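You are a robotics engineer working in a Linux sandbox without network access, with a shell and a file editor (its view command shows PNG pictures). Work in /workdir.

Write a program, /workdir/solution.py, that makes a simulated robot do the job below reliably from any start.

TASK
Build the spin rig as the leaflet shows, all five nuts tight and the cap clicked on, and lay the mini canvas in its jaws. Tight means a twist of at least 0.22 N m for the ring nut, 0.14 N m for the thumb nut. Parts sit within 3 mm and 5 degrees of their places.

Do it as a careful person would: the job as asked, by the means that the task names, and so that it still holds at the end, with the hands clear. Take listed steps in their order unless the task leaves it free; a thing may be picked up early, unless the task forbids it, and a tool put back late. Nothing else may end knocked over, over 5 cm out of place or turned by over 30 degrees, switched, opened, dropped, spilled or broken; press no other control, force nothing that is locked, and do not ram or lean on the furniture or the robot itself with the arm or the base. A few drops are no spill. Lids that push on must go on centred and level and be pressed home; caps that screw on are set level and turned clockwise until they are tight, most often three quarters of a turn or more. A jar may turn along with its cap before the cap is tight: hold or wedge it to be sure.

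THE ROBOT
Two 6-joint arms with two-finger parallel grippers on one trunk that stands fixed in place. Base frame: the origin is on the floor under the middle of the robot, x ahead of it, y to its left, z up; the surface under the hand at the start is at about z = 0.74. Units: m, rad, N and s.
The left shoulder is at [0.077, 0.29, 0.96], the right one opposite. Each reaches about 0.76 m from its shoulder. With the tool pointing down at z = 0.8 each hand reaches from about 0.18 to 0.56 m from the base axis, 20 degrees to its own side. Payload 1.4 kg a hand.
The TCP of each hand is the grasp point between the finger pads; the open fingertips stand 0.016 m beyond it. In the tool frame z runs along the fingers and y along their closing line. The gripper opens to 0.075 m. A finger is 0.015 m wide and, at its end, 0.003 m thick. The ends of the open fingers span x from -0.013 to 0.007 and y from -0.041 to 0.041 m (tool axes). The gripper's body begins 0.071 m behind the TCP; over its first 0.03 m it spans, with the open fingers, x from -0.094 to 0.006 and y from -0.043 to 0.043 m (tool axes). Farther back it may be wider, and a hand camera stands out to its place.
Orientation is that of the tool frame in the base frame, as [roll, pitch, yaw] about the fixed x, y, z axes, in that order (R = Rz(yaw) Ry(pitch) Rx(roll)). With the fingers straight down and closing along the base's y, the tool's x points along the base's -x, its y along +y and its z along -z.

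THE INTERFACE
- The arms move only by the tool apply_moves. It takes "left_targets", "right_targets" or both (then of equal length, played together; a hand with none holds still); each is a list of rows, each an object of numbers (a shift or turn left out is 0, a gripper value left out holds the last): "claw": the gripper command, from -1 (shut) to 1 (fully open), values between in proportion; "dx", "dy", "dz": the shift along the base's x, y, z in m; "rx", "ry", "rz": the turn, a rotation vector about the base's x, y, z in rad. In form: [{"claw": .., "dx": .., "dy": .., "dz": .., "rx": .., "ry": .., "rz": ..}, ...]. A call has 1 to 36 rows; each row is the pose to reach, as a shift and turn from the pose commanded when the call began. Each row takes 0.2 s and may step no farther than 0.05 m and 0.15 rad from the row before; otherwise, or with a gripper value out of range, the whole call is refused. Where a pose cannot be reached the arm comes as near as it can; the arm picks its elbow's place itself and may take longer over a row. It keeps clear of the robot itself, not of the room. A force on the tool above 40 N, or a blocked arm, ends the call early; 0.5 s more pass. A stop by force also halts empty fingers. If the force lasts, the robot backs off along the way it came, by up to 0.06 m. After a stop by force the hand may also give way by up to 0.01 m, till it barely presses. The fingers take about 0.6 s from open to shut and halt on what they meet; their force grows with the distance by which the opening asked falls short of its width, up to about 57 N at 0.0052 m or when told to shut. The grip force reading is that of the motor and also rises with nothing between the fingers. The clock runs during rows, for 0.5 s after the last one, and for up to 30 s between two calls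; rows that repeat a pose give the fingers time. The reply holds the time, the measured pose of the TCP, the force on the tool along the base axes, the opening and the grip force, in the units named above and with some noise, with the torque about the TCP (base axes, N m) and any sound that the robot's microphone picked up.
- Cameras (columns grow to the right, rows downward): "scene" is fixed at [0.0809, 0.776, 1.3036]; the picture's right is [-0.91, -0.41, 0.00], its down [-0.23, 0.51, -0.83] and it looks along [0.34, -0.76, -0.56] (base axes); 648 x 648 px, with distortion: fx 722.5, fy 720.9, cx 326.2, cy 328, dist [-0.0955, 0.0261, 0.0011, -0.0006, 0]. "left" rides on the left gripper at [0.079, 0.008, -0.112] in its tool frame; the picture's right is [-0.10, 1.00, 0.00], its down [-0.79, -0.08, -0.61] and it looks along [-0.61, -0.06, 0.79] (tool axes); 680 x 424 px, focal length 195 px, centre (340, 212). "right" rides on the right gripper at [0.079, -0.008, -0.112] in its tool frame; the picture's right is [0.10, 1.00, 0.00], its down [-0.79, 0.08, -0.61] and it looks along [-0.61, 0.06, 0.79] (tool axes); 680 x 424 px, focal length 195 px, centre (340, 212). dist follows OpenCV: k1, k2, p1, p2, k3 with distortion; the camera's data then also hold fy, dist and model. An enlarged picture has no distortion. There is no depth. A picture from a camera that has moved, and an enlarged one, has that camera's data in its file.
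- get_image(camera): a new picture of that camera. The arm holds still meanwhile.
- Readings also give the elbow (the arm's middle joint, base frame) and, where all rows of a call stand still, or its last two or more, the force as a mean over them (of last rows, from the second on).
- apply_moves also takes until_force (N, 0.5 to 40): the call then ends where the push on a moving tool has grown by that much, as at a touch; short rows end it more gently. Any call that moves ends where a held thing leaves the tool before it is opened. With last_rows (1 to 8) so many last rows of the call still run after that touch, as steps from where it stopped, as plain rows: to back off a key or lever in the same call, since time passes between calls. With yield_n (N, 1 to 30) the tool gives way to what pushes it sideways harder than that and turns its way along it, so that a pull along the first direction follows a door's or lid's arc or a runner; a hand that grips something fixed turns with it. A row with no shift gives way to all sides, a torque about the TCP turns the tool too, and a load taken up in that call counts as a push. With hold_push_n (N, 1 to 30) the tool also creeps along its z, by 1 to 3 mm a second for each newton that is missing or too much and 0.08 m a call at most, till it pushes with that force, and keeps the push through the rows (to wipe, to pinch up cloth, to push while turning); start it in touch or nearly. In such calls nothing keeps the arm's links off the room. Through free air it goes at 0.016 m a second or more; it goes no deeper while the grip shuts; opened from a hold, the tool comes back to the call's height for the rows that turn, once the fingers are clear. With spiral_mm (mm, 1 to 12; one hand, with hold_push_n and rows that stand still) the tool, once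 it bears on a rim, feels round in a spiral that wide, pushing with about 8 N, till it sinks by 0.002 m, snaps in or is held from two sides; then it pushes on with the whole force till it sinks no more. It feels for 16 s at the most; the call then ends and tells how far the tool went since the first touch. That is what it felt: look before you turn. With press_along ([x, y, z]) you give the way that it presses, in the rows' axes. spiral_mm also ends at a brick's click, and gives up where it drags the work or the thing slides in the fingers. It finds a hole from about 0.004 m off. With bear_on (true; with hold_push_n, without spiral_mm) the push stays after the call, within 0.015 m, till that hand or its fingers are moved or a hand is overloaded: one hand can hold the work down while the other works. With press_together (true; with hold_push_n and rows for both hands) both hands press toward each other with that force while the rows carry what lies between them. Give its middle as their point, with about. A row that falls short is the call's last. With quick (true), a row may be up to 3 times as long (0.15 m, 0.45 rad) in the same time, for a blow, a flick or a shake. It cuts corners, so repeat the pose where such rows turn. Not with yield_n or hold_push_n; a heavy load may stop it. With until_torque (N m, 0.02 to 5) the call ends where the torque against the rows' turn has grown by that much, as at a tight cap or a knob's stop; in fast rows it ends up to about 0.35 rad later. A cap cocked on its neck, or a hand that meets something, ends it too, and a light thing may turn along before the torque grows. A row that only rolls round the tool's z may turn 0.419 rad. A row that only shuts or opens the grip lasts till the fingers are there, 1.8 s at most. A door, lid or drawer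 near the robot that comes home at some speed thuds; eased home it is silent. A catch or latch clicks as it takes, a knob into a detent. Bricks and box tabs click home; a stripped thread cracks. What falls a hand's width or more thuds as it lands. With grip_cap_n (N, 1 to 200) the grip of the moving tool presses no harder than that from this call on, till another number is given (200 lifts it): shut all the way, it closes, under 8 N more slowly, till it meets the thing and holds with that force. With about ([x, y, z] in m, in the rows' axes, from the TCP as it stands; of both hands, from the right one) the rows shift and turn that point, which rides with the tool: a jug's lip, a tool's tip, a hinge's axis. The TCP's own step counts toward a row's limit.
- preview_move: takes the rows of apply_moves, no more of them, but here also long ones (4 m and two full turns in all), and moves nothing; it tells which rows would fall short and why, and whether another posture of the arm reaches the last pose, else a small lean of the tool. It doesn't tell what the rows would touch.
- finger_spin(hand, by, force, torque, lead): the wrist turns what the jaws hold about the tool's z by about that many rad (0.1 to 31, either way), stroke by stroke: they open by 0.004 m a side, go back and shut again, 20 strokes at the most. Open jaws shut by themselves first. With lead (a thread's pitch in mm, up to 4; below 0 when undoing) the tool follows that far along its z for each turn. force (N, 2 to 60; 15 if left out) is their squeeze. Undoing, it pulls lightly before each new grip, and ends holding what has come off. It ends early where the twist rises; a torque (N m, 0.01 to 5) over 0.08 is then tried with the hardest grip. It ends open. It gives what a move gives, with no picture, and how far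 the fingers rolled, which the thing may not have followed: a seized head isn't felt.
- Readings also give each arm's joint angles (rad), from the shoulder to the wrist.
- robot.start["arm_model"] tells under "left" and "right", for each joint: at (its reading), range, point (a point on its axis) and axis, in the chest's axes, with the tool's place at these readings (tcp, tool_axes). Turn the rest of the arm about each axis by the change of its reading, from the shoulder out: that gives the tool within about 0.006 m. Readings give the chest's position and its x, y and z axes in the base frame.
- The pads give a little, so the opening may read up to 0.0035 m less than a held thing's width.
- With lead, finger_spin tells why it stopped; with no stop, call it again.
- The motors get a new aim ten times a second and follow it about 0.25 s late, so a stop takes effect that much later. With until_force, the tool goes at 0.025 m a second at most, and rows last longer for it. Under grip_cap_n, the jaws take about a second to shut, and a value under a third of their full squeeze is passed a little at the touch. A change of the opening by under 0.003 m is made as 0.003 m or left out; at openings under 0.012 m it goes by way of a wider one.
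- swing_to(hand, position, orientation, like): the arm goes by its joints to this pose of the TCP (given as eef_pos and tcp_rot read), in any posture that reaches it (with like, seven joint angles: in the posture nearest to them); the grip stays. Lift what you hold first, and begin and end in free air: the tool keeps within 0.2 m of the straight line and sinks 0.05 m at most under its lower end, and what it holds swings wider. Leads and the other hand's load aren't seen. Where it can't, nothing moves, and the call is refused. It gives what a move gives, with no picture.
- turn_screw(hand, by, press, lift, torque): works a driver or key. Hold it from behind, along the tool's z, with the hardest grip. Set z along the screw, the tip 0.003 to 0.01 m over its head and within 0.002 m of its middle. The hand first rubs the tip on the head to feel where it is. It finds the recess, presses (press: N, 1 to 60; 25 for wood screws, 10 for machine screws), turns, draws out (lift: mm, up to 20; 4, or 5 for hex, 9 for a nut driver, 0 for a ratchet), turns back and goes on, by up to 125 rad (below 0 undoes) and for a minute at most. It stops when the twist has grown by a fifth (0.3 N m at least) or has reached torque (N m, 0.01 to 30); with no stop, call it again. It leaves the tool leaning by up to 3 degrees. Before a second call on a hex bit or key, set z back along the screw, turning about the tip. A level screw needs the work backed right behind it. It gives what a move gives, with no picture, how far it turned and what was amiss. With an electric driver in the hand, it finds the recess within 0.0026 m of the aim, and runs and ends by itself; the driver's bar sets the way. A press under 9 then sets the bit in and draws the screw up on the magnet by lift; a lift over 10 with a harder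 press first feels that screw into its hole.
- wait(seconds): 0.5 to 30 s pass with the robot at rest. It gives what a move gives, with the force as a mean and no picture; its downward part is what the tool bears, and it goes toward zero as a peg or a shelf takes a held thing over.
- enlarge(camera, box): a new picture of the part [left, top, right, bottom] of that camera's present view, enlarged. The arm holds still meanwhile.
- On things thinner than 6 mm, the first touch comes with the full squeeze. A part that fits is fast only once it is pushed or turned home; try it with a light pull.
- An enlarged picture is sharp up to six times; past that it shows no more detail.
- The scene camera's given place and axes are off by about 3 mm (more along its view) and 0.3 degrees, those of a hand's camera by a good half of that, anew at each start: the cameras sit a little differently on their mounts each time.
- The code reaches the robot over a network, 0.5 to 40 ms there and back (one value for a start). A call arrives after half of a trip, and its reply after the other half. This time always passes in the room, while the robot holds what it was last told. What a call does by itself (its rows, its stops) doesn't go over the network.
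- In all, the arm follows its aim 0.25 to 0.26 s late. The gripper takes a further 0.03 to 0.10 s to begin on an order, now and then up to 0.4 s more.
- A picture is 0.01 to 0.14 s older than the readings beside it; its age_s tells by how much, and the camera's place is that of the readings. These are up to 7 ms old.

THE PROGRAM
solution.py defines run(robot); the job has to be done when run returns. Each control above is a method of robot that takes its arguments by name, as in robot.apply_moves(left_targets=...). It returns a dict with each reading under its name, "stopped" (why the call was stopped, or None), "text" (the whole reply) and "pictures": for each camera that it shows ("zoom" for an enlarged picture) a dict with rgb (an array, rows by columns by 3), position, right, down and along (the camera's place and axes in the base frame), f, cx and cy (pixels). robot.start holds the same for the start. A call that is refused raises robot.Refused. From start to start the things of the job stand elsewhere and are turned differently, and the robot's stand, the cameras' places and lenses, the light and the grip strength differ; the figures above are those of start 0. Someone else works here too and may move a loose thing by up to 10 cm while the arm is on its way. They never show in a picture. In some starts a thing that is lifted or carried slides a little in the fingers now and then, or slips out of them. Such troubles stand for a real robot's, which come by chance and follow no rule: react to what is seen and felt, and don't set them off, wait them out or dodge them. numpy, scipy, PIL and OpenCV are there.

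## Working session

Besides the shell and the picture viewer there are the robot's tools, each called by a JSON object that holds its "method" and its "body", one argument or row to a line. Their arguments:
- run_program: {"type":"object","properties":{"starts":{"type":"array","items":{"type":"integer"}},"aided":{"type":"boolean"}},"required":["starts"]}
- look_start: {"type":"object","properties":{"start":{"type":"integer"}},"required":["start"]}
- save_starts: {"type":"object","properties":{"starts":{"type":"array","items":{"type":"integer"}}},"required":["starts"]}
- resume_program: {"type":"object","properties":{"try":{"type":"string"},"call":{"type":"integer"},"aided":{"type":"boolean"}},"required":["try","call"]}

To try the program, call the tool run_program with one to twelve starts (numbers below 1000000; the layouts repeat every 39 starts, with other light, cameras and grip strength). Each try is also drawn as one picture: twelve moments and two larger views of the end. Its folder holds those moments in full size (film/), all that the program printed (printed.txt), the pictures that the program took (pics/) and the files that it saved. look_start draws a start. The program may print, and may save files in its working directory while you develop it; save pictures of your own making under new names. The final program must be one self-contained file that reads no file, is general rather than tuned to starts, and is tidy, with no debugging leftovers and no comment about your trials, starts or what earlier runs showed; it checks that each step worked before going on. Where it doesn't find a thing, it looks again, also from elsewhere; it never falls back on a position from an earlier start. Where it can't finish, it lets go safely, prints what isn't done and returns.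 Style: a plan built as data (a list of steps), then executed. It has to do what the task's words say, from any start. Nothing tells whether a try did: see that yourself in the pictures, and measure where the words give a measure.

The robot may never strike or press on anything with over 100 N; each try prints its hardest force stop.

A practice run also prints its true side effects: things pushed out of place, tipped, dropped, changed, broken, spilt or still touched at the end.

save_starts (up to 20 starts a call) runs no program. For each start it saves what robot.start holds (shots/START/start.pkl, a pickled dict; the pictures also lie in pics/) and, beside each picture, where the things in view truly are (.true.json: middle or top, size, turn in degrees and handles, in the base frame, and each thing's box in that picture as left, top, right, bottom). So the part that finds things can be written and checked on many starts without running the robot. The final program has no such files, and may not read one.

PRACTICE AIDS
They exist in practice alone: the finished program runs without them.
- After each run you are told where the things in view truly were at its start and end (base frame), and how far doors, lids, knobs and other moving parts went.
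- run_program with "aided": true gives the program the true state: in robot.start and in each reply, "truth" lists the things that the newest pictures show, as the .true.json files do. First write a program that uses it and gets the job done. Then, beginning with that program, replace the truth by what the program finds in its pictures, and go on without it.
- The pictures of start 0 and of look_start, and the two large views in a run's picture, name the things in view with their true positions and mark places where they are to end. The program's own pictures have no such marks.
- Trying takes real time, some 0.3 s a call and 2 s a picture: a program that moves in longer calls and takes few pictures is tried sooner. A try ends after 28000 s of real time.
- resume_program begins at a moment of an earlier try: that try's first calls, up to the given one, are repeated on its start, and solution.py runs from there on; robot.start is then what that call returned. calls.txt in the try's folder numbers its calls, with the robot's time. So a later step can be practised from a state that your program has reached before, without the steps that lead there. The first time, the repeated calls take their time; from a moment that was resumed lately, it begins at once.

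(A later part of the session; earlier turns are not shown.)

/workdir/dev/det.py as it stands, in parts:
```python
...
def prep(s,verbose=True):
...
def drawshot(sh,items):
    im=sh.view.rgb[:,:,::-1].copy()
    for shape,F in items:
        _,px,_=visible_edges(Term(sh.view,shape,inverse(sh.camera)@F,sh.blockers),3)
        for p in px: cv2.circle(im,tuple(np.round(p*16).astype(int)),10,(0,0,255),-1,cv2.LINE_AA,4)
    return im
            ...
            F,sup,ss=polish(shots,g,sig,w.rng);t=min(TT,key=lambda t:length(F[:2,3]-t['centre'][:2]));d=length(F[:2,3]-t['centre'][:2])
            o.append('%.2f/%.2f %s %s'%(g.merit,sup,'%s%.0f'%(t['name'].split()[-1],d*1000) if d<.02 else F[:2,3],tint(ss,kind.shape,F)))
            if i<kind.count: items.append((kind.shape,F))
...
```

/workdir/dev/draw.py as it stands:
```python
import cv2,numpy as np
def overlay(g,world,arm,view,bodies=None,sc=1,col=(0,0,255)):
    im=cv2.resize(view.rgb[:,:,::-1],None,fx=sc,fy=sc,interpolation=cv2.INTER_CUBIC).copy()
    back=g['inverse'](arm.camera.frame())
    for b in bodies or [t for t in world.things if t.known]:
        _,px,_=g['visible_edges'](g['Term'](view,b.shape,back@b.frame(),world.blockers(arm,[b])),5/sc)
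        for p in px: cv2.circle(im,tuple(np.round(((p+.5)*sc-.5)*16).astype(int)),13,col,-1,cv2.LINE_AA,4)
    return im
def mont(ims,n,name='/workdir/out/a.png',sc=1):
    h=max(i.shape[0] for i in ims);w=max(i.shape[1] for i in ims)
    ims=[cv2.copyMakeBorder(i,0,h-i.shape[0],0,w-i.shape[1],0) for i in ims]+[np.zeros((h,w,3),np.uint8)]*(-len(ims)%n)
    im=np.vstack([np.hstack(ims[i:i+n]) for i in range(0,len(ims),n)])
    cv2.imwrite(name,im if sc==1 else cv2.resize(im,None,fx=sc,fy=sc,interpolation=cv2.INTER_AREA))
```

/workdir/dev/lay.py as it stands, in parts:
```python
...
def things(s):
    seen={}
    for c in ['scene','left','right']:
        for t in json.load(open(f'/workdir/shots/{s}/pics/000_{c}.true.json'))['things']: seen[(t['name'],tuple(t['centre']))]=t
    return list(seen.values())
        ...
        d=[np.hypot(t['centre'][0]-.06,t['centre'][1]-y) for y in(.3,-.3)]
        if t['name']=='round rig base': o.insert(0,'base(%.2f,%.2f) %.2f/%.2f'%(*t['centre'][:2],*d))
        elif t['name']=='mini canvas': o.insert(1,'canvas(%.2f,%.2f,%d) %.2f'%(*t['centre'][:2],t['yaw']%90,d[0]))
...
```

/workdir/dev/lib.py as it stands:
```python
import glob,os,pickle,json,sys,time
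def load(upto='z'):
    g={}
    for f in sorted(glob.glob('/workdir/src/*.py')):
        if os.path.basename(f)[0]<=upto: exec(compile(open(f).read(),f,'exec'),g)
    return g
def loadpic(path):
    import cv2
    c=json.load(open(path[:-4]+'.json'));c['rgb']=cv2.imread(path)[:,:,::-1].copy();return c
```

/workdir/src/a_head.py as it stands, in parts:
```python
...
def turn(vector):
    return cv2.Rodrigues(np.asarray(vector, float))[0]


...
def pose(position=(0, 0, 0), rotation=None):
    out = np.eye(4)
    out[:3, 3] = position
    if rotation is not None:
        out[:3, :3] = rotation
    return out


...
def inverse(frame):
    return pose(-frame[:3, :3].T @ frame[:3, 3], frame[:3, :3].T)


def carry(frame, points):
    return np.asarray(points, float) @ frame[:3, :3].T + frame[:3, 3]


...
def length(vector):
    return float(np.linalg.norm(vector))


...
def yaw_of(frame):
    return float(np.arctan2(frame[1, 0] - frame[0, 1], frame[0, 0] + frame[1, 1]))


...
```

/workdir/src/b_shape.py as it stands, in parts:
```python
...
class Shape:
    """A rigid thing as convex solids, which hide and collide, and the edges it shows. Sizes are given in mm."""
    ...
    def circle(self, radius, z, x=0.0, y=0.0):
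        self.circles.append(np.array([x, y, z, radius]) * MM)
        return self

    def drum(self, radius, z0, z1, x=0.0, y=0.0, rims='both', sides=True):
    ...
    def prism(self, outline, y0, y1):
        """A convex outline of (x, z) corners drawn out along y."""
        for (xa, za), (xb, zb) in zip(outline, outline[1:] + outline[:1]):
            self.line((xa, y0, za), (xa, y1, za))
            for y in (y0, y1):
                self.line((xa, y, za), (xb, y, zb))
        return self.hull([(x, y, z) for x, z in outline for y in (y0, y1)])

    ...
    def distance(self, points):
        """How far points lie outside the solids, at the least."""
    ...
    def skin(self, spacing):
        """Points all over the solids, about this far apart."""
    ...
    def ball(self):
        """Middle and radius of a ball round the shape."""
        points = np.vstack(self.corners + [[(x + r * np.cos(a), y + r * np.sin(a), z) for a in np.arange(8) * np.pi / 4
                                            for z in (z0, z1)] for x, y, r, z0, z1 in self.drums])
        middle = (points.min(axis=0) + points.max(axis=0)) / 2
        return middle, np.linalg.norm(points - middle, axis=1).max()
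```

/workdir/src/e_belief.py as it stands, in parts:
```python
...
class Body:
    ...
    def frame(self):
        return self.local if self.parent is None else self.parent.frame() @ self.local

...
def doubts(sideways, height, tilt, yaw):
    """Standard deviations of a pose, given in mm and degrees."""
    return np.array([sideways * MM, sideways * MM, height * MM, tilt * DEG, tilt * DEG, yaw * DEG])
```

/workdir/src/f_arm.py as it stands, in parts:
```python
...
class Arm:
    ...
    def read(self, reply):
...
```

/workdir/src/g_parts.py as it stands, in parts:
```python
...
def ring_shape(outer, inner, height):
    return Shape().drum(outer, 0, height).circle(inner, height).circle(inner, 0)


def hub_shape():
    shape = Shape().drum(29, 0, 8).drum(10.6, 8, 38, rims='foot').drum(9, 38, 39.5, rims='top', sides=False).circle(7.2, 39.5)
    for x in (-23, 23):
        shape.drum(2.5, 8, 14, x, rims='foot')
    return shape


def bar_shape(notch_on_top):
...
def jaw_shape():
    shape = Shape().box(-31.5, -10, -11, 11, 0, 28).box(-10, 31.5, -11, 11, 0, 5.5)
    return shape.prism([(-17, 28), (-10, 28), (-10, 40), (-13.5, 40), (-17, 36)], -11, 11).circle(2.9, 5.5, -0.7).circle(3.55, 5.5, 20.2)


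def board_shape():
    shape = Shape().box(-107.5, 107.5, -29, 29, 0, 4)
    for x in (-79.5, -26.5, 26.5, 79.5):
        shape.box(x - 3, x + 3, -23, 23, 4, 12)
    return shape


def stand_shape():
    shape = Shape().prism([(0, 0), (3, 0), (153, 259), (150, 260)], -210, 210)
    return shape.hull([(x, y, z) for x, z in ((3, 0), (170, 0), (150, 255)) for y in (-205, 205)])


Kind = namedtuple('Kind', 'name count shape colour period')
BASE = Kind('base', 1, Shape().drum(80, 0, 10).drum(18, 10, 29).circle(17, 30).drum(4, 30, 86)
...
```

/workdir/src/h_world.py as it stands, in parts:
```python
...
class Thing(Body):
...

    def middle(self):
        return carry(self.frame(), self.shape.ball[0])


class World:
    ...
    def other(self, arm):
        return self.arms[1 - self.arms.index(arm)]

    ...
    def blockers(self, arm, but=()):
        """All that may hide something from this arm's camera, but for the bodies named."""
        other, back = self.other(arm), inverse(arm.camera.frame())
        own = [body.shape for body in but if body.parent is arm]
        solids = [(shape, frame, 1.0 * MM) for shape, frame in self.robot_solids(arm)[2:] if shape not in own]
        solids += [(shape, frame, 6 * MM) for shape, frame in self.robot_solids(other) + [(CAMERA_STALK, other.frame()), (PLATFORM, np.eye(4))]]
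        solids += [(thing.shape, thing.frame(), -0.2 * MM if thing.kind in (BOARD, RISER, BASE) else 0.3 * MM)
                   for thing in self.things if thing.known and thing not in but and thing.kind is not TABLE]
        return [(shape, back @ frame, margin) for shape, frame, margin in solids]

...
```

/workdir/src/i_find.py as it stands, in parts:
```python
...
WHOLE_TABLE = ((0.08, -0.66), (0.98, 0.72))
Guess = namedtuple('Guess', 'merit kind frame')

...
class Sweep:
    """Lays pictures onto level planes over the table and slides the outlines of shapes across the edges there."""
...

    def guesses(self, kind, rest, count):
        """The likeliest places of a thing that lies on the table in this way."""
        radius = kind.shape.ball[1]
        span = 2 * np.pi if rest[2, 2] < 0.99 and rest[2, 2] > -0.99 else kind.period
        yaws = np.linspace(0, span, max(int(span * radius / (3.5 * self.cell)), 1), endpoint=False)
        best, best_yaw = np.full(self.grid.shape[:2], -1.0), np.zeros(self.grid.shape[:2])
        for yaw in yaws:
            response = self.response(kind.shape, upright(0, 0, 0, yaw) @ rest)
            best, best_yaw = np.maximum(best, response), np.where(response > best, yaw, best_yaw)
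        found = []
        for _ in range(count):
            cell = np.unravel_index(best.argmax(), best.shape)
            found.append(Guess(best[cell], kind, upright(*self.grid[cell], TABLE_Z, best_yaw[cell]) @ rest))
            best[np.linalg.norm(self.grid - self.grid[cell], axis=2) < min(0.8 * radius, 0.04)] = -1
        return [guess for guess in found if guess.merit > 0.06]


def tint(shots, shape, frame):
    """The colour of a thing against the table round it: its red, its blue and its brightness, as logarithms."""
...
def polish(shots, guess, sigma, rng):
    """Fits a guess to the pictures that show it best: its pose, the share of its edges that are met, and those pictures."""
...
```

```bash
cd /workdir; export OMP_NUM_THREADS=1 OPENBLAS_NUM_THREADS=1
python - <<'E'
import re
p='src/g_parts.py';s=open(p).read()
i=s.index("Kind = namedtuple")
s=s[:i]+'''def lying(shape, roll=0.0, pitch=0.0, above=0.0):
    """The pose of a shape that is turned by these degrees and rests so many mm above the table, its middle over the origin."""
    rotation = turn((0, pitch * DEG, 0)) @ turn((roll * DEG, 0, 0))
    middle = rotation @ shape.ball[0]
    return pose((-middle[0], -middle[1], above * MM - (shape.skin(0.004) @ rotation[2]).min()), rotation)


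class Kind:
    """A sort of thing. period is the turn after which it looks the same, 0 if it is round; usual and fallen tell how it may lie."""

    def __init__(self, name, count, shape, colour, period=0.0, usual=((0, 0, 0),), fallen=()):
        self.name, self.count, self.shape, self.colour, self.period = name, count, shape, colour, period
        self.usual, self.fallen = ([lying(shape, *way) for way in ways] for ways in (usual, fallen))


ON_RIB = ((0, 0, 12), (0, 25, 4))
FLAT, ON_EDGE, UPSIDE_DOWN = (0, 0, 0), (90, 0, 0), (180, 0, 0)
BASE = Kind('base', 1, Shape().drum(80, 0, 10).drum(18, 10, 29).circle(17, 30).drum(4, 30, 86)
            .drum(2.8, 86, 91, rims='top').circle(1.9, 92), 'dark')
WASHER = Kind('bearing washer', 2, ring_shape(16, 4.4, 5), 'grey', usual=ON_RIB, fallen=[FLAT])
CAGE = Kind('ball cage', 1, ring_shape(16, 4.4, 6), 'yellow', usual=ON_RIB, fallen=[FLAT])
BUSH = Kind('bush', 1, ring_shape(7, 4.15, 38), 'bronze', fallen=[ON_EDGE])
SLEEVE = Kind('splash sleeve', 1, ring_shape(23, 18.5, 34), 'grey', fallen=[ON_EDGE])
HUB = Kind('hub', 1, hub_shape(), 'dark', np.pi, fallen=[(121.5, 0, 0)])
LOWER_BAR = Kind('lower bar', 1, bar_shape(True), 'blue', np.pi, fallen=[ON_EDGE])
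UPPER_BAR = Kind('upper bar', 1, bar_shape(False), 'yellow', np.pi, fallen=[ON_EDGE])
WIDE_WASHER = Kind('wide washer', 1, ring_shape(20, 11, 4), 'grey', usual=ON_RIB, fallen=[FLAT])
RING_NUT = Kind('ring nut', 1, ring_shape(18, 10.8, 12), 'red', fallen=[ON_EDGE])
CAP = Kind('cap', 1, Shape().drum(9, 0, 10), 'dark', fallen=[ON_EDGE])
JAW = Kind('jaw', 4, jaw_shape(), 'grey', 2 * np.pi, fallen=[ON_EDGE, (-90, 0, 0), (0, -90, 0)])
THUMB_NUT = Kind('thumb nut', 4, ring_shape(9.3, 3.25, 12), 'yellow', fallen=[ON_EDGE])
CANVAS = Kind('canvas', 1, Shape().box(-75, 75, -75, 75, 0, 16), 'white', np.pi / 2, usual=[(0, 0, 47)], fallen=[FLAT])
BOARD = Kind('washer board', 1, board_shape(), 'any', np.pi)
STAND = Kind('leaflet stand', 1, stand_shape(), 'grey', 2 * np.pi)
TABLE = Kind('table', 1, Shape().box(-325, 325, -430, 430, -25, 0), 'any', np.pi, usual=[(0, 0, -25)])
RISER = Kind('riser', 1, Shape().drum(45, 0, 47), 'any')
KIT = (CANVAS, BASE, LOWER_BAR, UPPER_BAR, HUB, JAW, SLEEVE, RING_NUT, WIDE_WASHER, CAGE, WASHER, BUSH, THUMB_NUT, CAP)
FURNITURE = (TABLE, STAND, BOARD, RISER)
'''
open(p,'w').write(s)
p='src/i_find.py';s=open(p).read()
s=s.replace('''    def guesses(self, kind, rest, count):
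        """The likeliest places of a thing that lies on the table in this way."""
        radius = kind.shape.ball[1]
        span = 2 * np.pi if rest[2, 2] < 0.99 and rest[2, 2] > -0.99 else kind.period
        yaws = np.linspace(0, span, max(int(span * radius / (3.5 * self.cell)), 1), endpoint=False)
''','''    def vacant(self, things):
        """Which cells are on the table and under none of these things."""
        points = np.dstack([self.grid, np.full(self.grid.shape[:2], TABLE_Z)]).reshape(-1, 3)
        free = np.ones(len(points), bool)
        for thing in things:
            near = np.linalg.norm(points - thing.middle(), axis=1) < thing.shape.ball[1] + 0.01
            if thing.kind is TABLE:
                free &= thing.shape.distance(carry(inverse(thing.frame()), points - 0.01 * UP)) < 0.01
            elif thing.kind is not BOARD:
                level = points[near] + (thing.frame()[2, 3] + 0.003 - TABLE_Z) * UP
                free[near] &= thing.shape.distance(carry(inverse(thing.frame()), level)) > 0.004
        return free.reshape(self.grid.shape[:2])

    def guesses(self, kind, rest, count, vacant=True):
        """The likeliest places of a thing that lies on the table in this way."""
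        radius = kind.shape.ball[1]
        span = kind.period if abs(rest[2, 2]) > 0.99 else 2 * np.pi
        yaws = np.linspace(0, span, max(int(span * radius / (3.5 * self.cell)), 1), endpoint=False)
        if kind is STAND:
            yaws = yaws[np.cos(yaws) > 0.8]
''').replace('''        found = []
        for _ in range(count):''','''        found, best = [], best * vacant
        for _ in range(count):''')
open(p,'w').write(s)
E
cat > dev/det2.py <<'E'
from det import *
for s in map(int,sys.argv[1:]):
    w,shots=prep(s,False);print('=====',s)
    fine,coarse=Sweep(shots,.002),Sweep(shots,.006);items=[];TT=things(s)
    for kind in (TABLE,STAND)+KIT+(BOARD,):
        t0=time.time();big=kind.shape.ball[1]>.07 and kind is not BOARD;sw=coarse if big else fine
        known=[t for t in w.things if t.known];vac=sw.vacant(known);c=[]
        for rest in kind.usual:
          for g in sw.guesses(kind,rest,kind.count+3,vac):
            sig=doubts(3,1.5,5,20) if len(kind.usual)>1 else doubts(15 if kind in(TABLE,STAND) else 5,.2,.05,3 if big else 7)
            F,sup,ss=polish(shots,g,sig,w.rng);c.append((sup,g.merit,F,tint(ss,kind.shape,F)))
        c.sort(key=lambda c:-c[0]-c[1]*.5);o=[];left=w.all(kind)[:];seen=[]
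        for sup,m,F,ti in c:
            mid=carry(F,kind.shape.ball[0])
            if any(length(mid-p)<.015 for p in seen): continue
            seen.append(mid)
            t=min(TT,key=lambda t:length(mid[:2]-t['centre'][:2]));d=length(mid[:2]-t['centre'][:2])
            if len(o)<kind.count+1: o.append('%.2f/%.2f %s %s'%(m,sup,'%s%.0f'%(t['name'].split()[-1],d*1000) if d<.02 else '(%.2f,%.2f)'%tuple(mid[:2]),'[%.1f %.1f %.1f]'%tuple(ti)))
            if left: t=left.pop();t.put(None,F,np.zeros(6));t.known=True;items.append((kind.shape,F))
        print(kind.name[-6:],'%.0fs'%(time.time()-t0),' | '.join(o))
    mont([drawshot(shots[i],items) for i in (1,2,4,5,9,11)],3,f'out/det{s}.png')
E
python dev/det2.py 0 1 6 2>&1 | grep -v first
```

```text
base [352.32  43.75 740.  ] [[0.348, 0.043, 0.786]]
===== 0
table 2s 0.24/0.68 (0.12,-0.12) [0.0 -0.1 0.1] | 0.26/0.60 (0.23,-0.00) [0.1 -0.1 0.3]
 stand 1s 0.21/0.49 (0.59,0.17) [-0.1 0.1 -0.1] | 0.21/0.20 hub18 [0.0 -0.0 -0.1]
canvas 0s 0.14/0.31 (0.35,0.09) [-0.0 0.1 -0.2] | 0.15/0.31 base17 [-0.1 0.2 -0.2]
base 0s 0.14/0.31 sleeve7 [0.0 -0.0 -0.1] | 0.12/0.23 jaw9 [0.0 -0.0 0.0]
er bar 1s 0.27/0.89 bar5 [-0.2 0.5 -0.3] | 0.16/0.61 (0.19,0.20) [-0.2 0.5 -0.3]
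er bar 1s 0.14/0.58 (0.17,0.20) [-0.2 0.5 -0.3] | 0.15/0.44 (0.56,-0.04) [-0.0 0.0 -0.2]
hub 2s 0.70/0.78 hub3 [-0.1 0.2 -0.8] | 0.20/0.41 washer10 [-0.0 0.0 -0.0]
jaw 6s 0.47/0.89 jaw4 [-0.1 0.2 -0.2] | 0.49/0.88 jaw3 [-0.1 0.3 -0.1] | 0.36/0.93 jaw3 [-0.1 0.3 -0.2] | 0.33/0.89 jaw5 [-0.1 0.2 -0.2] | 0.24/0.45 (0.22,-0.19) [0.0 0.0 0.0]
sleeve 1s 0.18/0.47 cage10 [0.0 -0.0 -0.1] | 0.19/0.44 washer9 [0.0 0.0 -0.1]
ng nut 1s 0.73/0.95 nut3 [0.6 0.1 -0.7] | 0.54/0.57 washer3 [-0.0 0.1 -0.1]
washer 3s 0.62/0.81 washer2 [-0.1 0.2 -0.0] | 0.39/0.64 washer6 [-0.0 0.1 -0.2]
l cage 2s 0.67/0.92 washer3 [-0.1 0.2 -0.1] | 0.66/0.90 washer3 [-0.1 0.2 -0.3]
washer 2s 0.64/0.90 washer3 [-0.1 0.2 -0.3] | 0.23/0.52 (0.28,-0.43) [-0.0 0.1 -0.1] | 0.31/0.46 (0.18,0.01) [0.0 -0.0 -0.2]
bush 0s 0.50/0.84 bush3 [0.2 -0.2 -0.5] | 0.23/0.39 (0.56,-0.07) [-0.0 0.1 -0.8]
mb nut 0s 0.57/0.85 (0.18,0.01) [0.1 -0.2 -0.3] | 0.31/0.56 (0.51,-0.27) [-0.0 0.1 -0.5] | 0.15/0.44 (0.22,-0.35) [-0.0 0.0 0.1] | 0.19/0.41 jaw17 [-0.0 0.0 0.0] | 0.14/0.43 (0.22,-0.39) [-0.0 0.1 0.0]
cap 0s 0.22/0.63 (0.18,-0.19) [-0.0 0.0 0.1] | 0.22/0.53 (0.31,-0.44) [-0.1 0.1 -0.1]
 board 3s 0.19/0.35 (0.31,-0.30) [0.0 -0.0 -0.0] | 0.17/0.30 (0.40,-0.26) [-0.0 0.0 -0.0]
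base [324.48 178.1  740.  ] [[0.328, 0.177, 0.786]]
===== 1
table 2s 0.29/0.88 nut18 [0.1 -0.1 0.1] | 0.26/0.83 (0.27,0.15) [0.1 -0.1 0.4]
 stand 1s 0.28/0.42 (0.52,0.56) [-0.1 0.1 -0.1] | 0.30/0.38 cage4 [0.0 -0.0 0.4]
canvas 0s 0.29/0.49 (0.35,0.51) [0.0 0.0 -0.2] | 0.20/0.47 (0.57,0.31) [-0.1 0.1 -0.0]
base 0s 0.56/0.93 base4 [-0.1 0.3 -0.4] | 0.16/0.40 cage12 [0.0 -0.0 0.1]
er bar 1s 0.33/0.88 bar5 [-0.2 0.5 -0.3] | 0.17/0.45 (0.30,0.36) [-0.2 0.5 -0.1]
er bar 1s 0.18/0.85 bar5 [-0.0 -0.1 0.1] | 0.17/0.44 (0.54,0.23) [0.1 -0.1 -0.2]
hub 2s 0.55/0.81 hub4 [-0.1 0.3 -0.8] | 0.22/0.48 washer14 [-0.0 0.0 -0.0]
jaw 6s 0.46/0.92 jaw3 [-0.1 0.3 -0.0] | 0.48/0.86 jaw4 [-0.1 0.2 -0.1] | 0.40/0.86 jaw4 [-0.1 0.3 -0.2] | 0.35/0.78 jaw3 [-0.1 0.3 -0.2] | 0.23/0.47 (0.29,-0.03) [0.0 -0.0 -0.0]
sleeve 1s 0.77/0.97 sleeve7 [-0.1 0.1 -0.1] | 0.32/0.56 washer8 [-0.0 0.0 0.0]
ng nut 1s 0.74/0.94 nut3 [0.5 0.1 -0.7] | 0.64/0.60 washer6 [-0.1 0.2 0.4]
washer 3s 0.73/1.00 washer6 [-0.1 0.2 0.4] | 0.34/0.60 cage9 [0.0 -0.2 -0.0]
l cage 1s 0.73/0.95 washer4 [-0.1 0.2 0.1] | 0.62/0.94 washer6 [-0.1 0.2 0.2]
washer 1s 0.61/0.98 washer6 [-0.1 0.2 0.2] | 0.54/0.99 cage5 [0.0 -0.3 0.2] | 0.25/0.62 (0.57,0.26) [-0.0 0.0 -0.3]
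bush 0s 0.37/0.83 bush8 [0.2 -0.3 -0.6] | 0.27/0.66 (0.56,0.30) [-0.0 -0.0 0.2]
mb nut 0s 0.62/0.75 (0.18,0.49) [0.2 -0.3 -0.5] | 0.51/0.73 (0.26,0.59) [0.1 -0.3 -0.5] | 0.38/0.68 (0.21,0.08) [-0.0 0.0 -0.3] | 0.20/0.44 (0.61,0.32) [0.0 -0.0 -0.1] | 0.20/0.42 (0.69,0.41) [-0.0 0.0 0.0]
cap 0s 0.25/0.57 (0.26,-0.03) [-0.0 0.0 0.1] | 0.23/0.54 (0.30,-0.02) [0.0 0.0 0.1]
 board 3s 0.18/0.40 (0.25,-0.14) [-0.0 0.0 -0.0] | 0.17/0.36 (0.23,-0.06) [0.0 0.0 0.0]
base [281.53 151.31 740.  ] [[0.288, 0.151, 0.786]]
===== 6
table 1s 0.23/0.80 (0.44,0.17) [0.1 -0.1 -0.2] | 0.24/0.72 (0.23,0.13) [0.0 -0.1 0.1]
 stand 0s 0.31/0.41 (0.25,-0.09) [-0.0 0.0 0.1] | 0.33/0.23 (0.23,-0.13) [-0.0 0.0 0.3]
canvas 0s 0.70/0.93 canvas5 [-0.1 0.2 0.5] | 0.34/0.50 (0.46,0.50) [-0.1 0.2 0.5]
base 0s 0.57/0.90 base7 [-0.2 0.4 -0.5] | 0.16/0.27 (0.38,0.45) [0.1 -0.1 -0.3]
er bar 1s 0.28/0.90 bar6 [-0.5 0.8 -0.3] | 0.26/0.73 bar6 [0.0 -0.8 0.2]
er bar 1s 0.31/0.79 bar6 [0.0 -0.8 0.2] | 0.18/0.64 (0.25,0.40) [0.0 -0.9 0.2]
hub 2s 0.64/0.73 hub9 [-0.1 0.3 -0.8] | 0.24/0.38 sleeve5 [-0.1 0.1 -0.1]
jaw 6s 0.51/0.90 jaw5 [-0.1 0.3 -0.1] | 0.26/0.90 jaw8 [-0.1 0.3 -0.1] | 0.27/0.83 jaw5 [-0.2 0.3 -0.1] | 0.23/0.62 (0.16,0.36) [-0.0 0.1 -0.3] | 0.28/0.42 (0.54,0.23) [-0.1 -0.0 0.1]
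sleeve 1s 0.81/0.96 sleeve7 [-0.1 0.1 -0.1] | 0.21/0.41 (0.77,-0.05) [0.0 -0.0 -0.1]
ng nut 1s 0.69/0.81 nut8 [0.6 0.1 -0.6] | 0.34/0.38 (0.27,0.29) [0.0 -0.0 -0.1]
washer 3s 0.20/0.60 (0.58,0.14) [-0.0 0.0 0.0] | 0.26/0.53 (0.56,0.20) [-0.0 0.0 -0.1]
l cage 2s 0.27/0.50 (0.27,0.28) [0.0 -0.0 -0.1] | 0.20/0.53 (0.56,0.20) [-0.0 0.0 -0.2]
washer 2s 0.20/0.56 (0.56,0.20) [-0.0 0.0 -0.2] | 0.24/0.53 (0.18,0.25) [0.0 -0.0 -0.1] | 0.22/0.50 (0.52,-0.20) [-0.1 0.2 -0.2]
bush 0s 0.51/0.82 bush6 [0.2 -0.2 -0.5] | 0.29/0.41 (0.25,0.37) [0.2 -1.0 0.2]
mb nut 0s 0.50/0.84 (0.38,0.47) [0.1 -0.4 -0.2] | 0.40/0.69 (0.54,0.32) [0.1 -0.3 -0.3] | 0.40/0.54 (0.39,-0.22) [-0.0 0.1 -0.5] | 0.22/0.56 jaw8 [-0.2 0.3 0.0] | 0.20/0.50 (0.73,0.01) [-0.0 0.0 -0.2]
cap 0s 0.19/0.49 (0.25,0.37) [0.0 -0.1 0.0] | 0.18/0.46 (0.20,0.36) [0.2 -0.2 0.0]
 board 3s 0.21/0.36 (0.29,0.31) [-0.0 0.0 0.1] | 0.19/0.37 (0.40,-0.09) [0.0 0.0 -0.1]
```

View /workdir/out/det6.png

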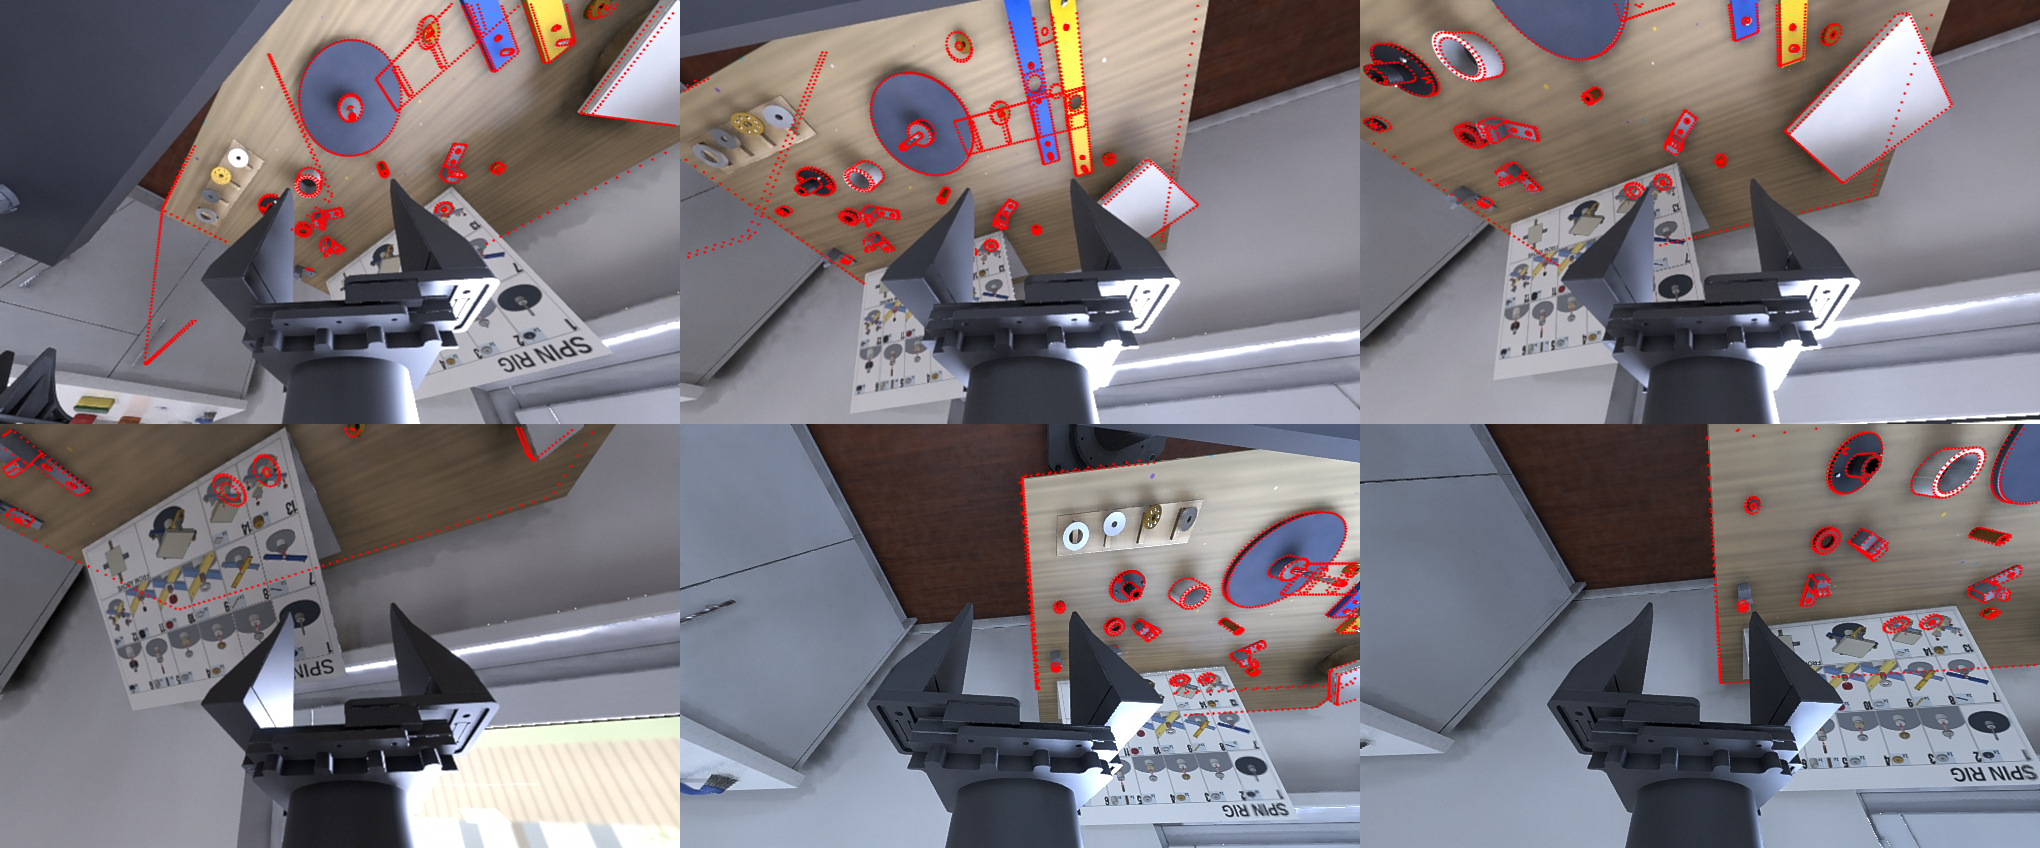

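```bash
cd /workdir; export OMP_NUM_THREADS=1 OPENBLAS_NUM_THREADS=1
cat > dev/det3.py <<'E'
from det import *
ims=[]
for s in map(int,sys.argv[1:]):
    w,shots=prep(s,False);print('=====',s);t0=time.time()
    sw=Sweep(shots,.006,((.45,-.45),(.9,.45)));c=[]
    st=Shape().prism([(0, 0), (3, 0), (153, 259), (150, 260)], -210, 210)
    for g in sw.guesses(STAND,np.eye(4),5):
        for dy in (-.1,0,.1):
            F,sup,ss=polish(shots,g._replace(frame=g.frame@pose((0,dy,0))),np.array([.012,.04,.0002,.001,.001,.05]),w.rng);c.append((sup,g.merit,F,tint(ss,STAND.shape,F)))
    c.sort(key=lambda c:-c[0])
    for sup,m,F,ti in c[:4]: print('%.2f %.2f'%(sup,m),F[:2,3],round(yaw_of(F)/DEG),ti)
    print(time.time()-t0)
    ims+=[drawshot(shots[i],[(STAND.shape,c[0][2])]) for i in (3,5,11)]
mont(ims,3,sc=.6)
E
python dev/det3.py 0 1 6 9 11 14 2>&1 | grep -v "first\|base"
```

```text
===== 0
0.90 0.22 [ 0.55 -0.07] -2 [-0.04  0.08  0.36]
0.90 0.19 [ 0.55 -0.07] -2 [-0.04  0.08  0.36]
0.85 0.22 [ 0.55 -0.07] -2 [-0.04  0.08  0.4 ]
0.85 0.20 [ 0.55 -0.07] -2 [-0.04  0.08  0.4 ]
1.9262945652008057
===== 1
0.94 0.25 [0.58 0.16] 18 [-0.11  0.16  0.2 ]
0.94 0.21 [0.58 0.16] 18 [-0.11  0.16  0.2 ]
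0.94 0.25 [0.58 0.16] 18 [-0.09  0.14  0.21]
0.94 0.23 [0.58 0.16] 18 [-0.09  0.14  0.21]
1.9514892101287842
===== 6
0.77 0.23 [0.58 0.03] 13 [-0.13  0.18  0.41]
0.76 0.23 [0.58 0.04] 13 [-0.11  0.17  0.47]
0.76 0.22 [0.58 0.03] 13 [-0.13  0.18  0.41]
0.76 0.25 [0.58 0.03] 13 [-0.13  0.18  0.4 ]
1.9922451972961426
===== 9
0.86 0.21 [ 0.63 -0.18] -12 [-0.12  0.23  0.04]
0.85 0.25 [ 0.62 -0.19] -12 [-0.12  0.23  0.11]
0.84 0.21 [ 0.62 -0.19] -12 [-0.13  0.23  0.11]
0.82 0.21 [ 0.62 -0.19] -12 [-0.1   0.16  0.14]
1.919241189956665
===== 11
0.92 0.19 [0.66 0.09] 6 [-0.06  0.1   0.33]
0.91 0.16 [0.66 0.09] 6 [-0.06  0.11  0.33]
0.90 0.19 [0.66 0.09] 6 [-0.06  0.11  0.33]
0.89 0.16 [0.67 0.08] 6 [-0.05  0.07  0.33]
1.8872325420379639
===== 14
0.77 0.19 [ 0.66 -0.04] -15 [-0.05  0.08  0.19]
0.74 0.19 [ 0.65 -0.04] -16 [-0.05  0.1   0.21]
0.71 0.18 [ 0.65 -0.04] -17 [-0.06  0.09  0.17]
0.69 0.17 [ 0.65 -0.04] -17 [-0.06  0.09  0.17]
1.813727617263794
```

View /workdir/out/a.png

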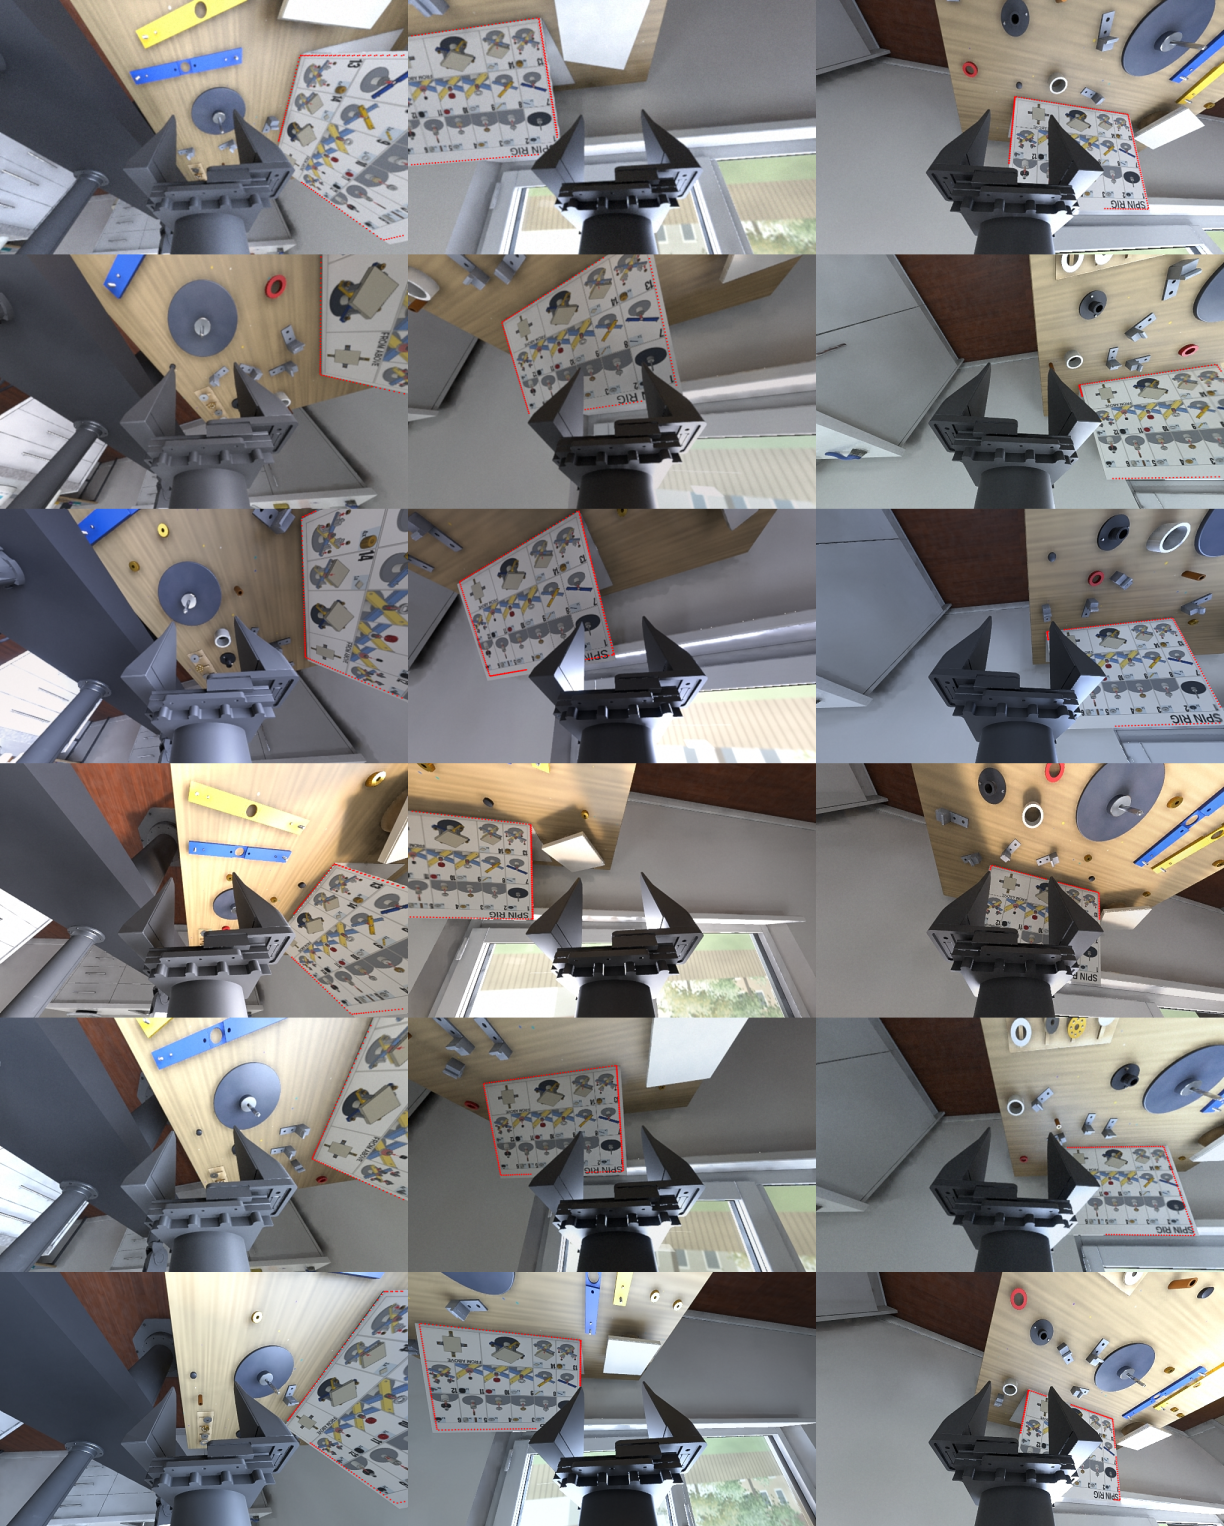

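```bash
cd /workdir; export OMP_NUM_THREADS=1 OPENBLAS_NUM_THREADS=1
python - <<'E'
p='src/g_parts.py';s=open(p).read()
s=s.replace("TABLE = Kind('table', 1, Shape().box(-325, 325, -430, 430, -25, 0), 'any', np.pi, usual=[(0, 0, -25)])\n","")
s=s.replace("FURNITURE = (TABLE, STAND, BOARD, RISER)","FURNITURE = (STAND, BOARD, RISER)")
s=s.replace('''    rotation = turn((0, pitch * DEG, 0)) @ turn((roll * DEG, 0, 0))
    middle = rotation @ shape.ball[0]
''','''    rotation = turn((0, pitch * DEG, 0)) @ turn((roll * DEG, 0, 0))
    middle = rotation @ (0, 0, shape.ball[0][2])
''')
open(p,'w').write(s)
p='src/h_world.py';s=open(p).read()
s=s.replace(" and thing.kind is not TABLE]","]")
open(p,'w').write(s)
p='src/i_find.py';s=open(p).read()
a=s.index("    def vacant(self");b=s.index("    def guesses(")
s=s[:a]+'''    def vacant(self, things):
        """Which cells are under none of these things."""
        points = np.dstack([self.grid, np.full(self.grid.shape[:2], TABLE_Z)]).reshape(-1, 3)
        free = np.ones(len(points), bool)
        for thing in things:
            if thing.kind is not BOARD and not thing.fitted:
                near = np.linalg.norm(points - thing.middle(), axis=1) < thing.shape.ball[1] + 0.06
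                level = points[near] + (thing.frame()[2, 3] + 0.003 - TABLE_Z) * UP
                free[near] &= thing.shape.distance(carry(inverse(thing.frame()), level)) > 0.004
        return free.reshape(self.grid.shape[:2])

'''+s[b:]
s=s.replace('''        if kind is STAND:
            yaws = yaws[np.cos(yaws) > 0.8]
''','''        if kind is STAND:
            yaws, vacant = yaws[np.cos(yaws) > 0.8], vacant & (self.grid[..., 0] > 0.45)
''').replace("count, vacant=True):","count, vacant):")
s+='''

def colour_misfit(colour, tints):
    """How badly the tints of a thing go with the colour that it should have."""
    red, blue, bright = tints
    excess = {'any': [0], 'grey': [0.08 - blue, red - 0.05], 'white': [0.03 - blue, -0.5 * bright],
              'dark': [0.5 * (bright + 0.35), -blue, red - 0.15], 'blue': [0.25 - blue], 'red': [0.3 - red, -0.3 - blue],
              'yellow': [blue + 0.1, red - 0.35, 0.3 * (-0.7 - bright)], 'bronze': [0.08 - red, blue + 0.03, red - 0.5]}[colour]
    return 1.5 * np.sum(np.maximum(excess, 0))


def overlap(a, frame_a, b, frame_b):
    """Whether two shapes cannot both be there."""
    if length(carry(frame_a, a.ball[0]) - carry(frame_b, b.ball[0])) > a.ball[1] + b.ball[1]:
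        return False
    return min(b.distance(carry(inverse(frame_b) @ frame_a, a.skin(0.004))).min(),
               a.distance(carry(inverse(frame_a) @ frame_b, b.skin(0.004))).min()) < -0.002


def candidates(sweep, kind, rests, count, vacant, rng):
    """Guesses of where things of a kind lie, each fitted to the pictures and rated anew."""
    for rest in rests:
        on_rib = 0.002 < rest[2, 3] and kind.usual[0][2, 3] < 0.02 and any(rest is usual for usual in kind.usual)
        sigma = doubts(3, 1.5, 5, 20) if on_rib else doubts(5, 0.2, 0.05, 3 if kind.shape.ball[1] > 0.07 else 7)
        for guess in sweep.guesses(kind, rest, count, vacant):
            starts = [guess.frame]
            if kind is STAND:
                sigma, starts = np.array([0.012, 0.04, 0, 0, 0, 0.05]), [guess.frame @ pose((0, y, 0)) for y in (-0.1, 0, 0.1)]
            for start in starts:
                frame, support, shots = polish(sweep.shots, guess._replace(frame=start), sigma, rng)
                yield Guess(support + 0.4 * guess.merit - colour_misfit(kind.colour, tint(shots, kind.shape, frame)), kind, frame)


def census(world, shots, wanted, area=WHOLE_TABLE, fallen=False):
    """Looks in the shots for the wanted things, the large ones first, and takes the likeliest places for theirs."""
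    for cell, large in ((0.006, True), (0.002, False)):
        group = [thing for thing in wanted if (thing.shape.ball[1] > 0.07) == large]
        sweep = Sweep(shots, cell, area)
        vacant, guesses = sweep.vacant([thing for thing in world.things if thing.known]), []
        for kind in dict.fromkeys(thing.kind for thing in group):
            guesses += candidates(sweep, kind, kind.usual + kind.fallen * fallen, kind.count + 4, vacant, world.rng)
        for merit, kind, frame in sorted(guesses, key=lambda guess: -guess.merit):
            missing = [thing for thing in group if thing.kind is kind and not thing.known]
            clash = any(overlap(kind.shape, frame, other.shape, other.frame()) for other in world.things
                        if other.known and other.kind is not BOARD)
            if missing and not clash and merit > LEAST_MERIT:
                missing[0].found(frame)
                missing[0].merit=merit
'''
s=s.replace("Guess = namedtuple","LEAST_MERIT = 0.62\nGuess = namedtuple")
open(p,'w').write(s)
p='src/h_world.py';s=open(p).read()
s=s.replace('''    def middle(self):''','''    def found(self, frame):
        """Takes it to lie about there, on the table or on what it came on."""
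        on_rib = self.kind.usual[1:] and self.kind.usual[0][2, 3] - 0.006 < carry(frame, self.shape.ball[0])[2] - TABLE_Z
        self.put(None, frame, doubts(4, 1.5, 6, 20) if on_rib else doubts(4, 0.15, 0.1, 5))
        self.known = True

    def middle(self):''')
open(p,'w').write(s)
E
cat > dev/det2.py <<'E'
from det import *
for s in map(int,sys.argv[1:]):
    w,shots=prep(s,False);print('=====',s);t0=time.time();TT=things(s)
    census(w,shots,[t for t in w.things if t.kind not in(BOARD,RISER)]);o=[]
    for t in w.things:
        if not t.known: o.append('NO '+t.kind.name);continue
        mid=t.middle();u=min(TT,key=lambda u:length(mid[:2]-u['centre'][:2]));d=length(mid[:2]-u['centre'][:2])
        o.append('%s %.2f %s'%(t.kind.name[-6:],t.merit,'%s%.0f'%(u['name'].split()[-1][:3],d*1000) if d<.02 else '(%.2f,%.2f)'%tuple(mid[:2])))
    print('%.0fs'%(time.time()-t0),'; '.join(o))
    mont([drawshot(shots[i],[(t.shape,t.frame()) for t in w.things if t.known]) for i in (1,2,4,5,9,11)],3,f'out/det{s}.png')
E
(python dev/det2.py 0 1 6 > out/1.txt 2>&1 & python dev/det2.py 9 11 14 > out/2.txt 2>&1; wait); cat out/1.txt out/2.txt | grep -v "^first\|^base"
```

```text
Traceback (most recent call last):
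  File "/workdir/dev/det2.py", line 3, in <module>
    w,shots=prep(s,False);print('=====',s);t0=time.time();TT=things(s)
            ~~~~^^^^^^^^^
  File "/workdir/dev/det.py", line 25, in prep
    for g in Sweep([sh],.008).guesses(BASE,np.eye(4),3):
             ~~~~~~~~~~~~~~~~~~~~~~~~^^^^^^^^^^^^^^^^^^
TypeError: Sweep.guesses() missing 1 required positional argument: 'vacant'
Traceback (most recent call last):
  File "/workdir/dev/det2.py", line 3, in <module>
    w,shots=prep(s,False);print('=====',s);t0=time.time();TT=things(s)
            ~~~~^^^^^^^^^
  File "/workdir/dev/det.py", line 25, in prep
    for g in Sweep([sh],.008).guesses(BASE,np.eye(4),3):
             ~~~~~~~~~~~~~~~~~~~~~~~~^^^^^^^^^^^^^^^^^^
TypeError: Sweep.guesses() missing 1 required positional argument: 'vacant'
```

```bash
cd /workdir; export OMP_NUM_THREADS=1 OPENBLAS_NUM_THREADS=1; sed -i 's/guesses(BASE,np.eye(4),3)/guesses(BASE,np.eye(4),3,True)/' dev/det.py
(python dev/det2.py 0 1 6 > out/1.txt 2>&1 & python dev/det2.py 9 11 14 > out/2.txt 2>&1; wait); cat out/1.txt out/2.txt | grep -v "^first\|^base"
```

```text
===== 0
19s canvas 1.13 can5; base 1.14 bas4; er bar 0.99 bar5; er bar 0.95 bar6; hub 1.06 hub3; jaw 1.08 jaw4; jaw 1.08 jaw3; jaw 1.07 jaw3; jaw 1.02 jaw5; sleeve 1.27 sle5; ng nut 1.24 nut3; washer 1.05 was2; l cage 1.17 cag2; washer 1.20 was2; washer 1.16 was3; bush 1.04 bus3; mb nut 1.07 (0.18,0.01); mb nut 1.01 (0.28,0.37); mb nut 1.00 (0.48,0.39); mb nut 0.87 (0.34,0.34); cap 0.98 (0.51,-0.27); NO leaflet stand; NO washer board; NO riser
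===== 1
20s canvas 1.26 can4; base 1.16 bas4; er bar 1.01 bar5; NO upper bar; hub 1.03 hub4; jaw 1.10 jaw3; jaw 1.06 jaw4; jaw 1.02 jaw4; jaw 0.92 jaw3; sleeve 1.28 sle7; ng nut 1.24 nut3; washer 1.29 was6; l cage 1.19 cag5; washer 1.23 was6; washer 1.21 was4; NO bush; mb nut 1.21 (0.38,0.58); mb nut 1.19 (0.52,0.46); mb nut 0.99 (0.18,0.49); mb nut 0.93 (0.26,0.59); cap 0.99 (0.21,0.09);  stand 1.03 (0.66,0.18); NO washer board; NO riser
===== 6
21s canvas 1.21 can5; base 1.12 bas7; er bar 1.01 bar6; er bar 0.92 bar6; hub 0.98 hub9; jaw 1.10 jaw5; jaw 1.00 jaw8; jaw 0.94 jaw5; NO jaw; sleeve 1.29 sle7; ng nut 1.08 nut8; washer 1.30 was10; l cage 1.16 cag10; washer 1.23 was10; washer 1.18 was8; bush 1.02 bus6; mb nut 1.27 (0.28,0.29); mb nut 1.07 (0.18,0.25); mb nut 1.04 (0.38,0.47); mb nut 0.85 (0.54,0.32); cap 0.94 (0.40,-0.22);  stand 0.87 (0.66,0.05); NO washer board; NO riser
===== 9
19s canvas 0.90 can3; base 1.17 bas5; er bar 1.04 bar4; er bar 1.02 bar1; hub 1.10 hub7; jaw 1.09 jaw6; jaw 1.06 jaw8; jaw 0.95 jaw9; jaw 0.91 jaw8; sleeve 1.30 sle7; ng nut 1.28 nut5; washer 1.15 was5; l cage 1.09 cag6; washer 1.20 was4; washer 1.11 was5; bush 1.05 bus5; mb nut 1.08 (0.38,0.04); mb nut 1.04 (0.53,-0.08); mb nut 1.01 (0.51,0.30); mb nut 0.81 (0.65,0.20); NO cap;  stand 0.95 (0.71,-0.20); NO washer board; NO riser
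===== 11
20s canvas 1.25 can2; base 1.08 bas3; er bar 1.04 bar2; er bar 1.00 bar1; hub 0.98 hub5; jaw 1.05 jaw9; jaw 1.02 jaw7; jaw 0.89 jaw5; jaw 0.86 jaw8; sleeve 0.97 sle9; ng nut 0.87 nut8; washer 1.24 was8; l cage 1.00 cag9; washer 0.89 was6; washer 0.85 was10; bush 1.05 bus9; mb nut 1.06 (0.33,0.42); mb nut 1.04 (0.30,0.46); mb nut 1.00 (0.46,0.50); NO thumb nut; cap 0.99 (0.30,0.06);  stand 0.98 (0.75,0.09); NO washer board; NO riser
===== 14
21s canvas 1.21 can18; base 1.13 bas10; er bar 1.03 bar14; er bar 0.90 bar11; hub 0.99 hub10; jaw 1.09 jaw11; jaw 1.06 jaw12; jaw 1.05 jaw9; jaw 0.88 jaw18; sleeve 1.09 sle14; ng nut 1.22 nut10; washer 1.27 was7; l cage 1.17 cag4; washer 1.17 was6; washer 1.16 was6; bush 1.06 bus7; mb nut 1.17 (0.46,0.18); mb nut 1.11 (0.64,0.44); mb nut 1.08 (0.61,0.38); mb nut 1.01 (0.42,0.46); cap 1.10 (0.29,0.09);  stand 0.81 (0.73,-0.06); NO washer board; NO riser
```

```bash
cd /workdir; export OMP_NUM_THREADS=1 OPENBLAS_NUM_THREADS=1
python - <<'E'
p='src/i_find.py';s=open(p).read()
a=s.index("    return min(b.distance(carry(inverse(frame_b)");b=s.index("def candidates")
s=s[:a]+'''    if a.ball[1] > b.ball[1]:
        return overlap(b, frame_b, a, frame_a)
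    return np.mean(b.distance(carry(inverse(frame_b) @ frame_a, a.skin(0.004))) < 0.001) > 0.2


'''+s[b:]
s=s.replace("                missing[0].merit=merit\n","                missing[0].merit=merit\n            elif missing and merit>.45: REJ.append((kind.name,round(merit,2),frame[:2,3],clash))\n")+"REJ=[]\n"
open(p,'w').write(s)
E
sed -i "s/^    mont(/    print([r for r in REJ if not all(t.known for t in w.things if t.kind.name==r[0])]);REJ.clear()\n    mont(/" dev/det2.py
(python dev/det2.py 0 1 6 > out/1.txt 2>&1 & python dev/det2.py 9 11 > out/2.txt 2>&1; wait); cat out/1.txt out/2.txt | grep -v "^first\|^base" | sed 's/np.float64//g; s/array//g' | grep -o "=====.*\|NO [a-z ]*\|^\[.*" | grep -v "board\|riser"
```

```text
===== 0
NO leaflet stand
[('leaflet stand', (0.54), ([0.5 , 0.42]), True), ('leaflet stand', (0.53), ([0.5 , 0.42]), True), ('leaflet stand', (0.52), ([0.5 , 0.41]), True), ('leaflet stand', (0.52), ([0.5 , 0.42]), True), ('leaflet stand', (0.46), ([0.51, 0.57]), False)]
===== 1
NO upper bar
NO bush
[('bush', (0.46), ([0.38, 0.56]), False), ('bush', (0.45), ([0.26, 0.56]), False)]
===== 6
NO jaw
[('jaw', (0.52), ([0.35, 0.01]), False)]
===== 9
NO cap
[('cap', (0.57), ([ 0.53, -0.08]), True), ('cap', (0.57), ([0.51, 0.3 ]), True), ('cap', (0.49), ([ 0.3 , -0.33]), True)]
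===== 11
NO thumb nut
[('thumb nut', (0.58), ([ 0.37, -0.29]), False)]
```

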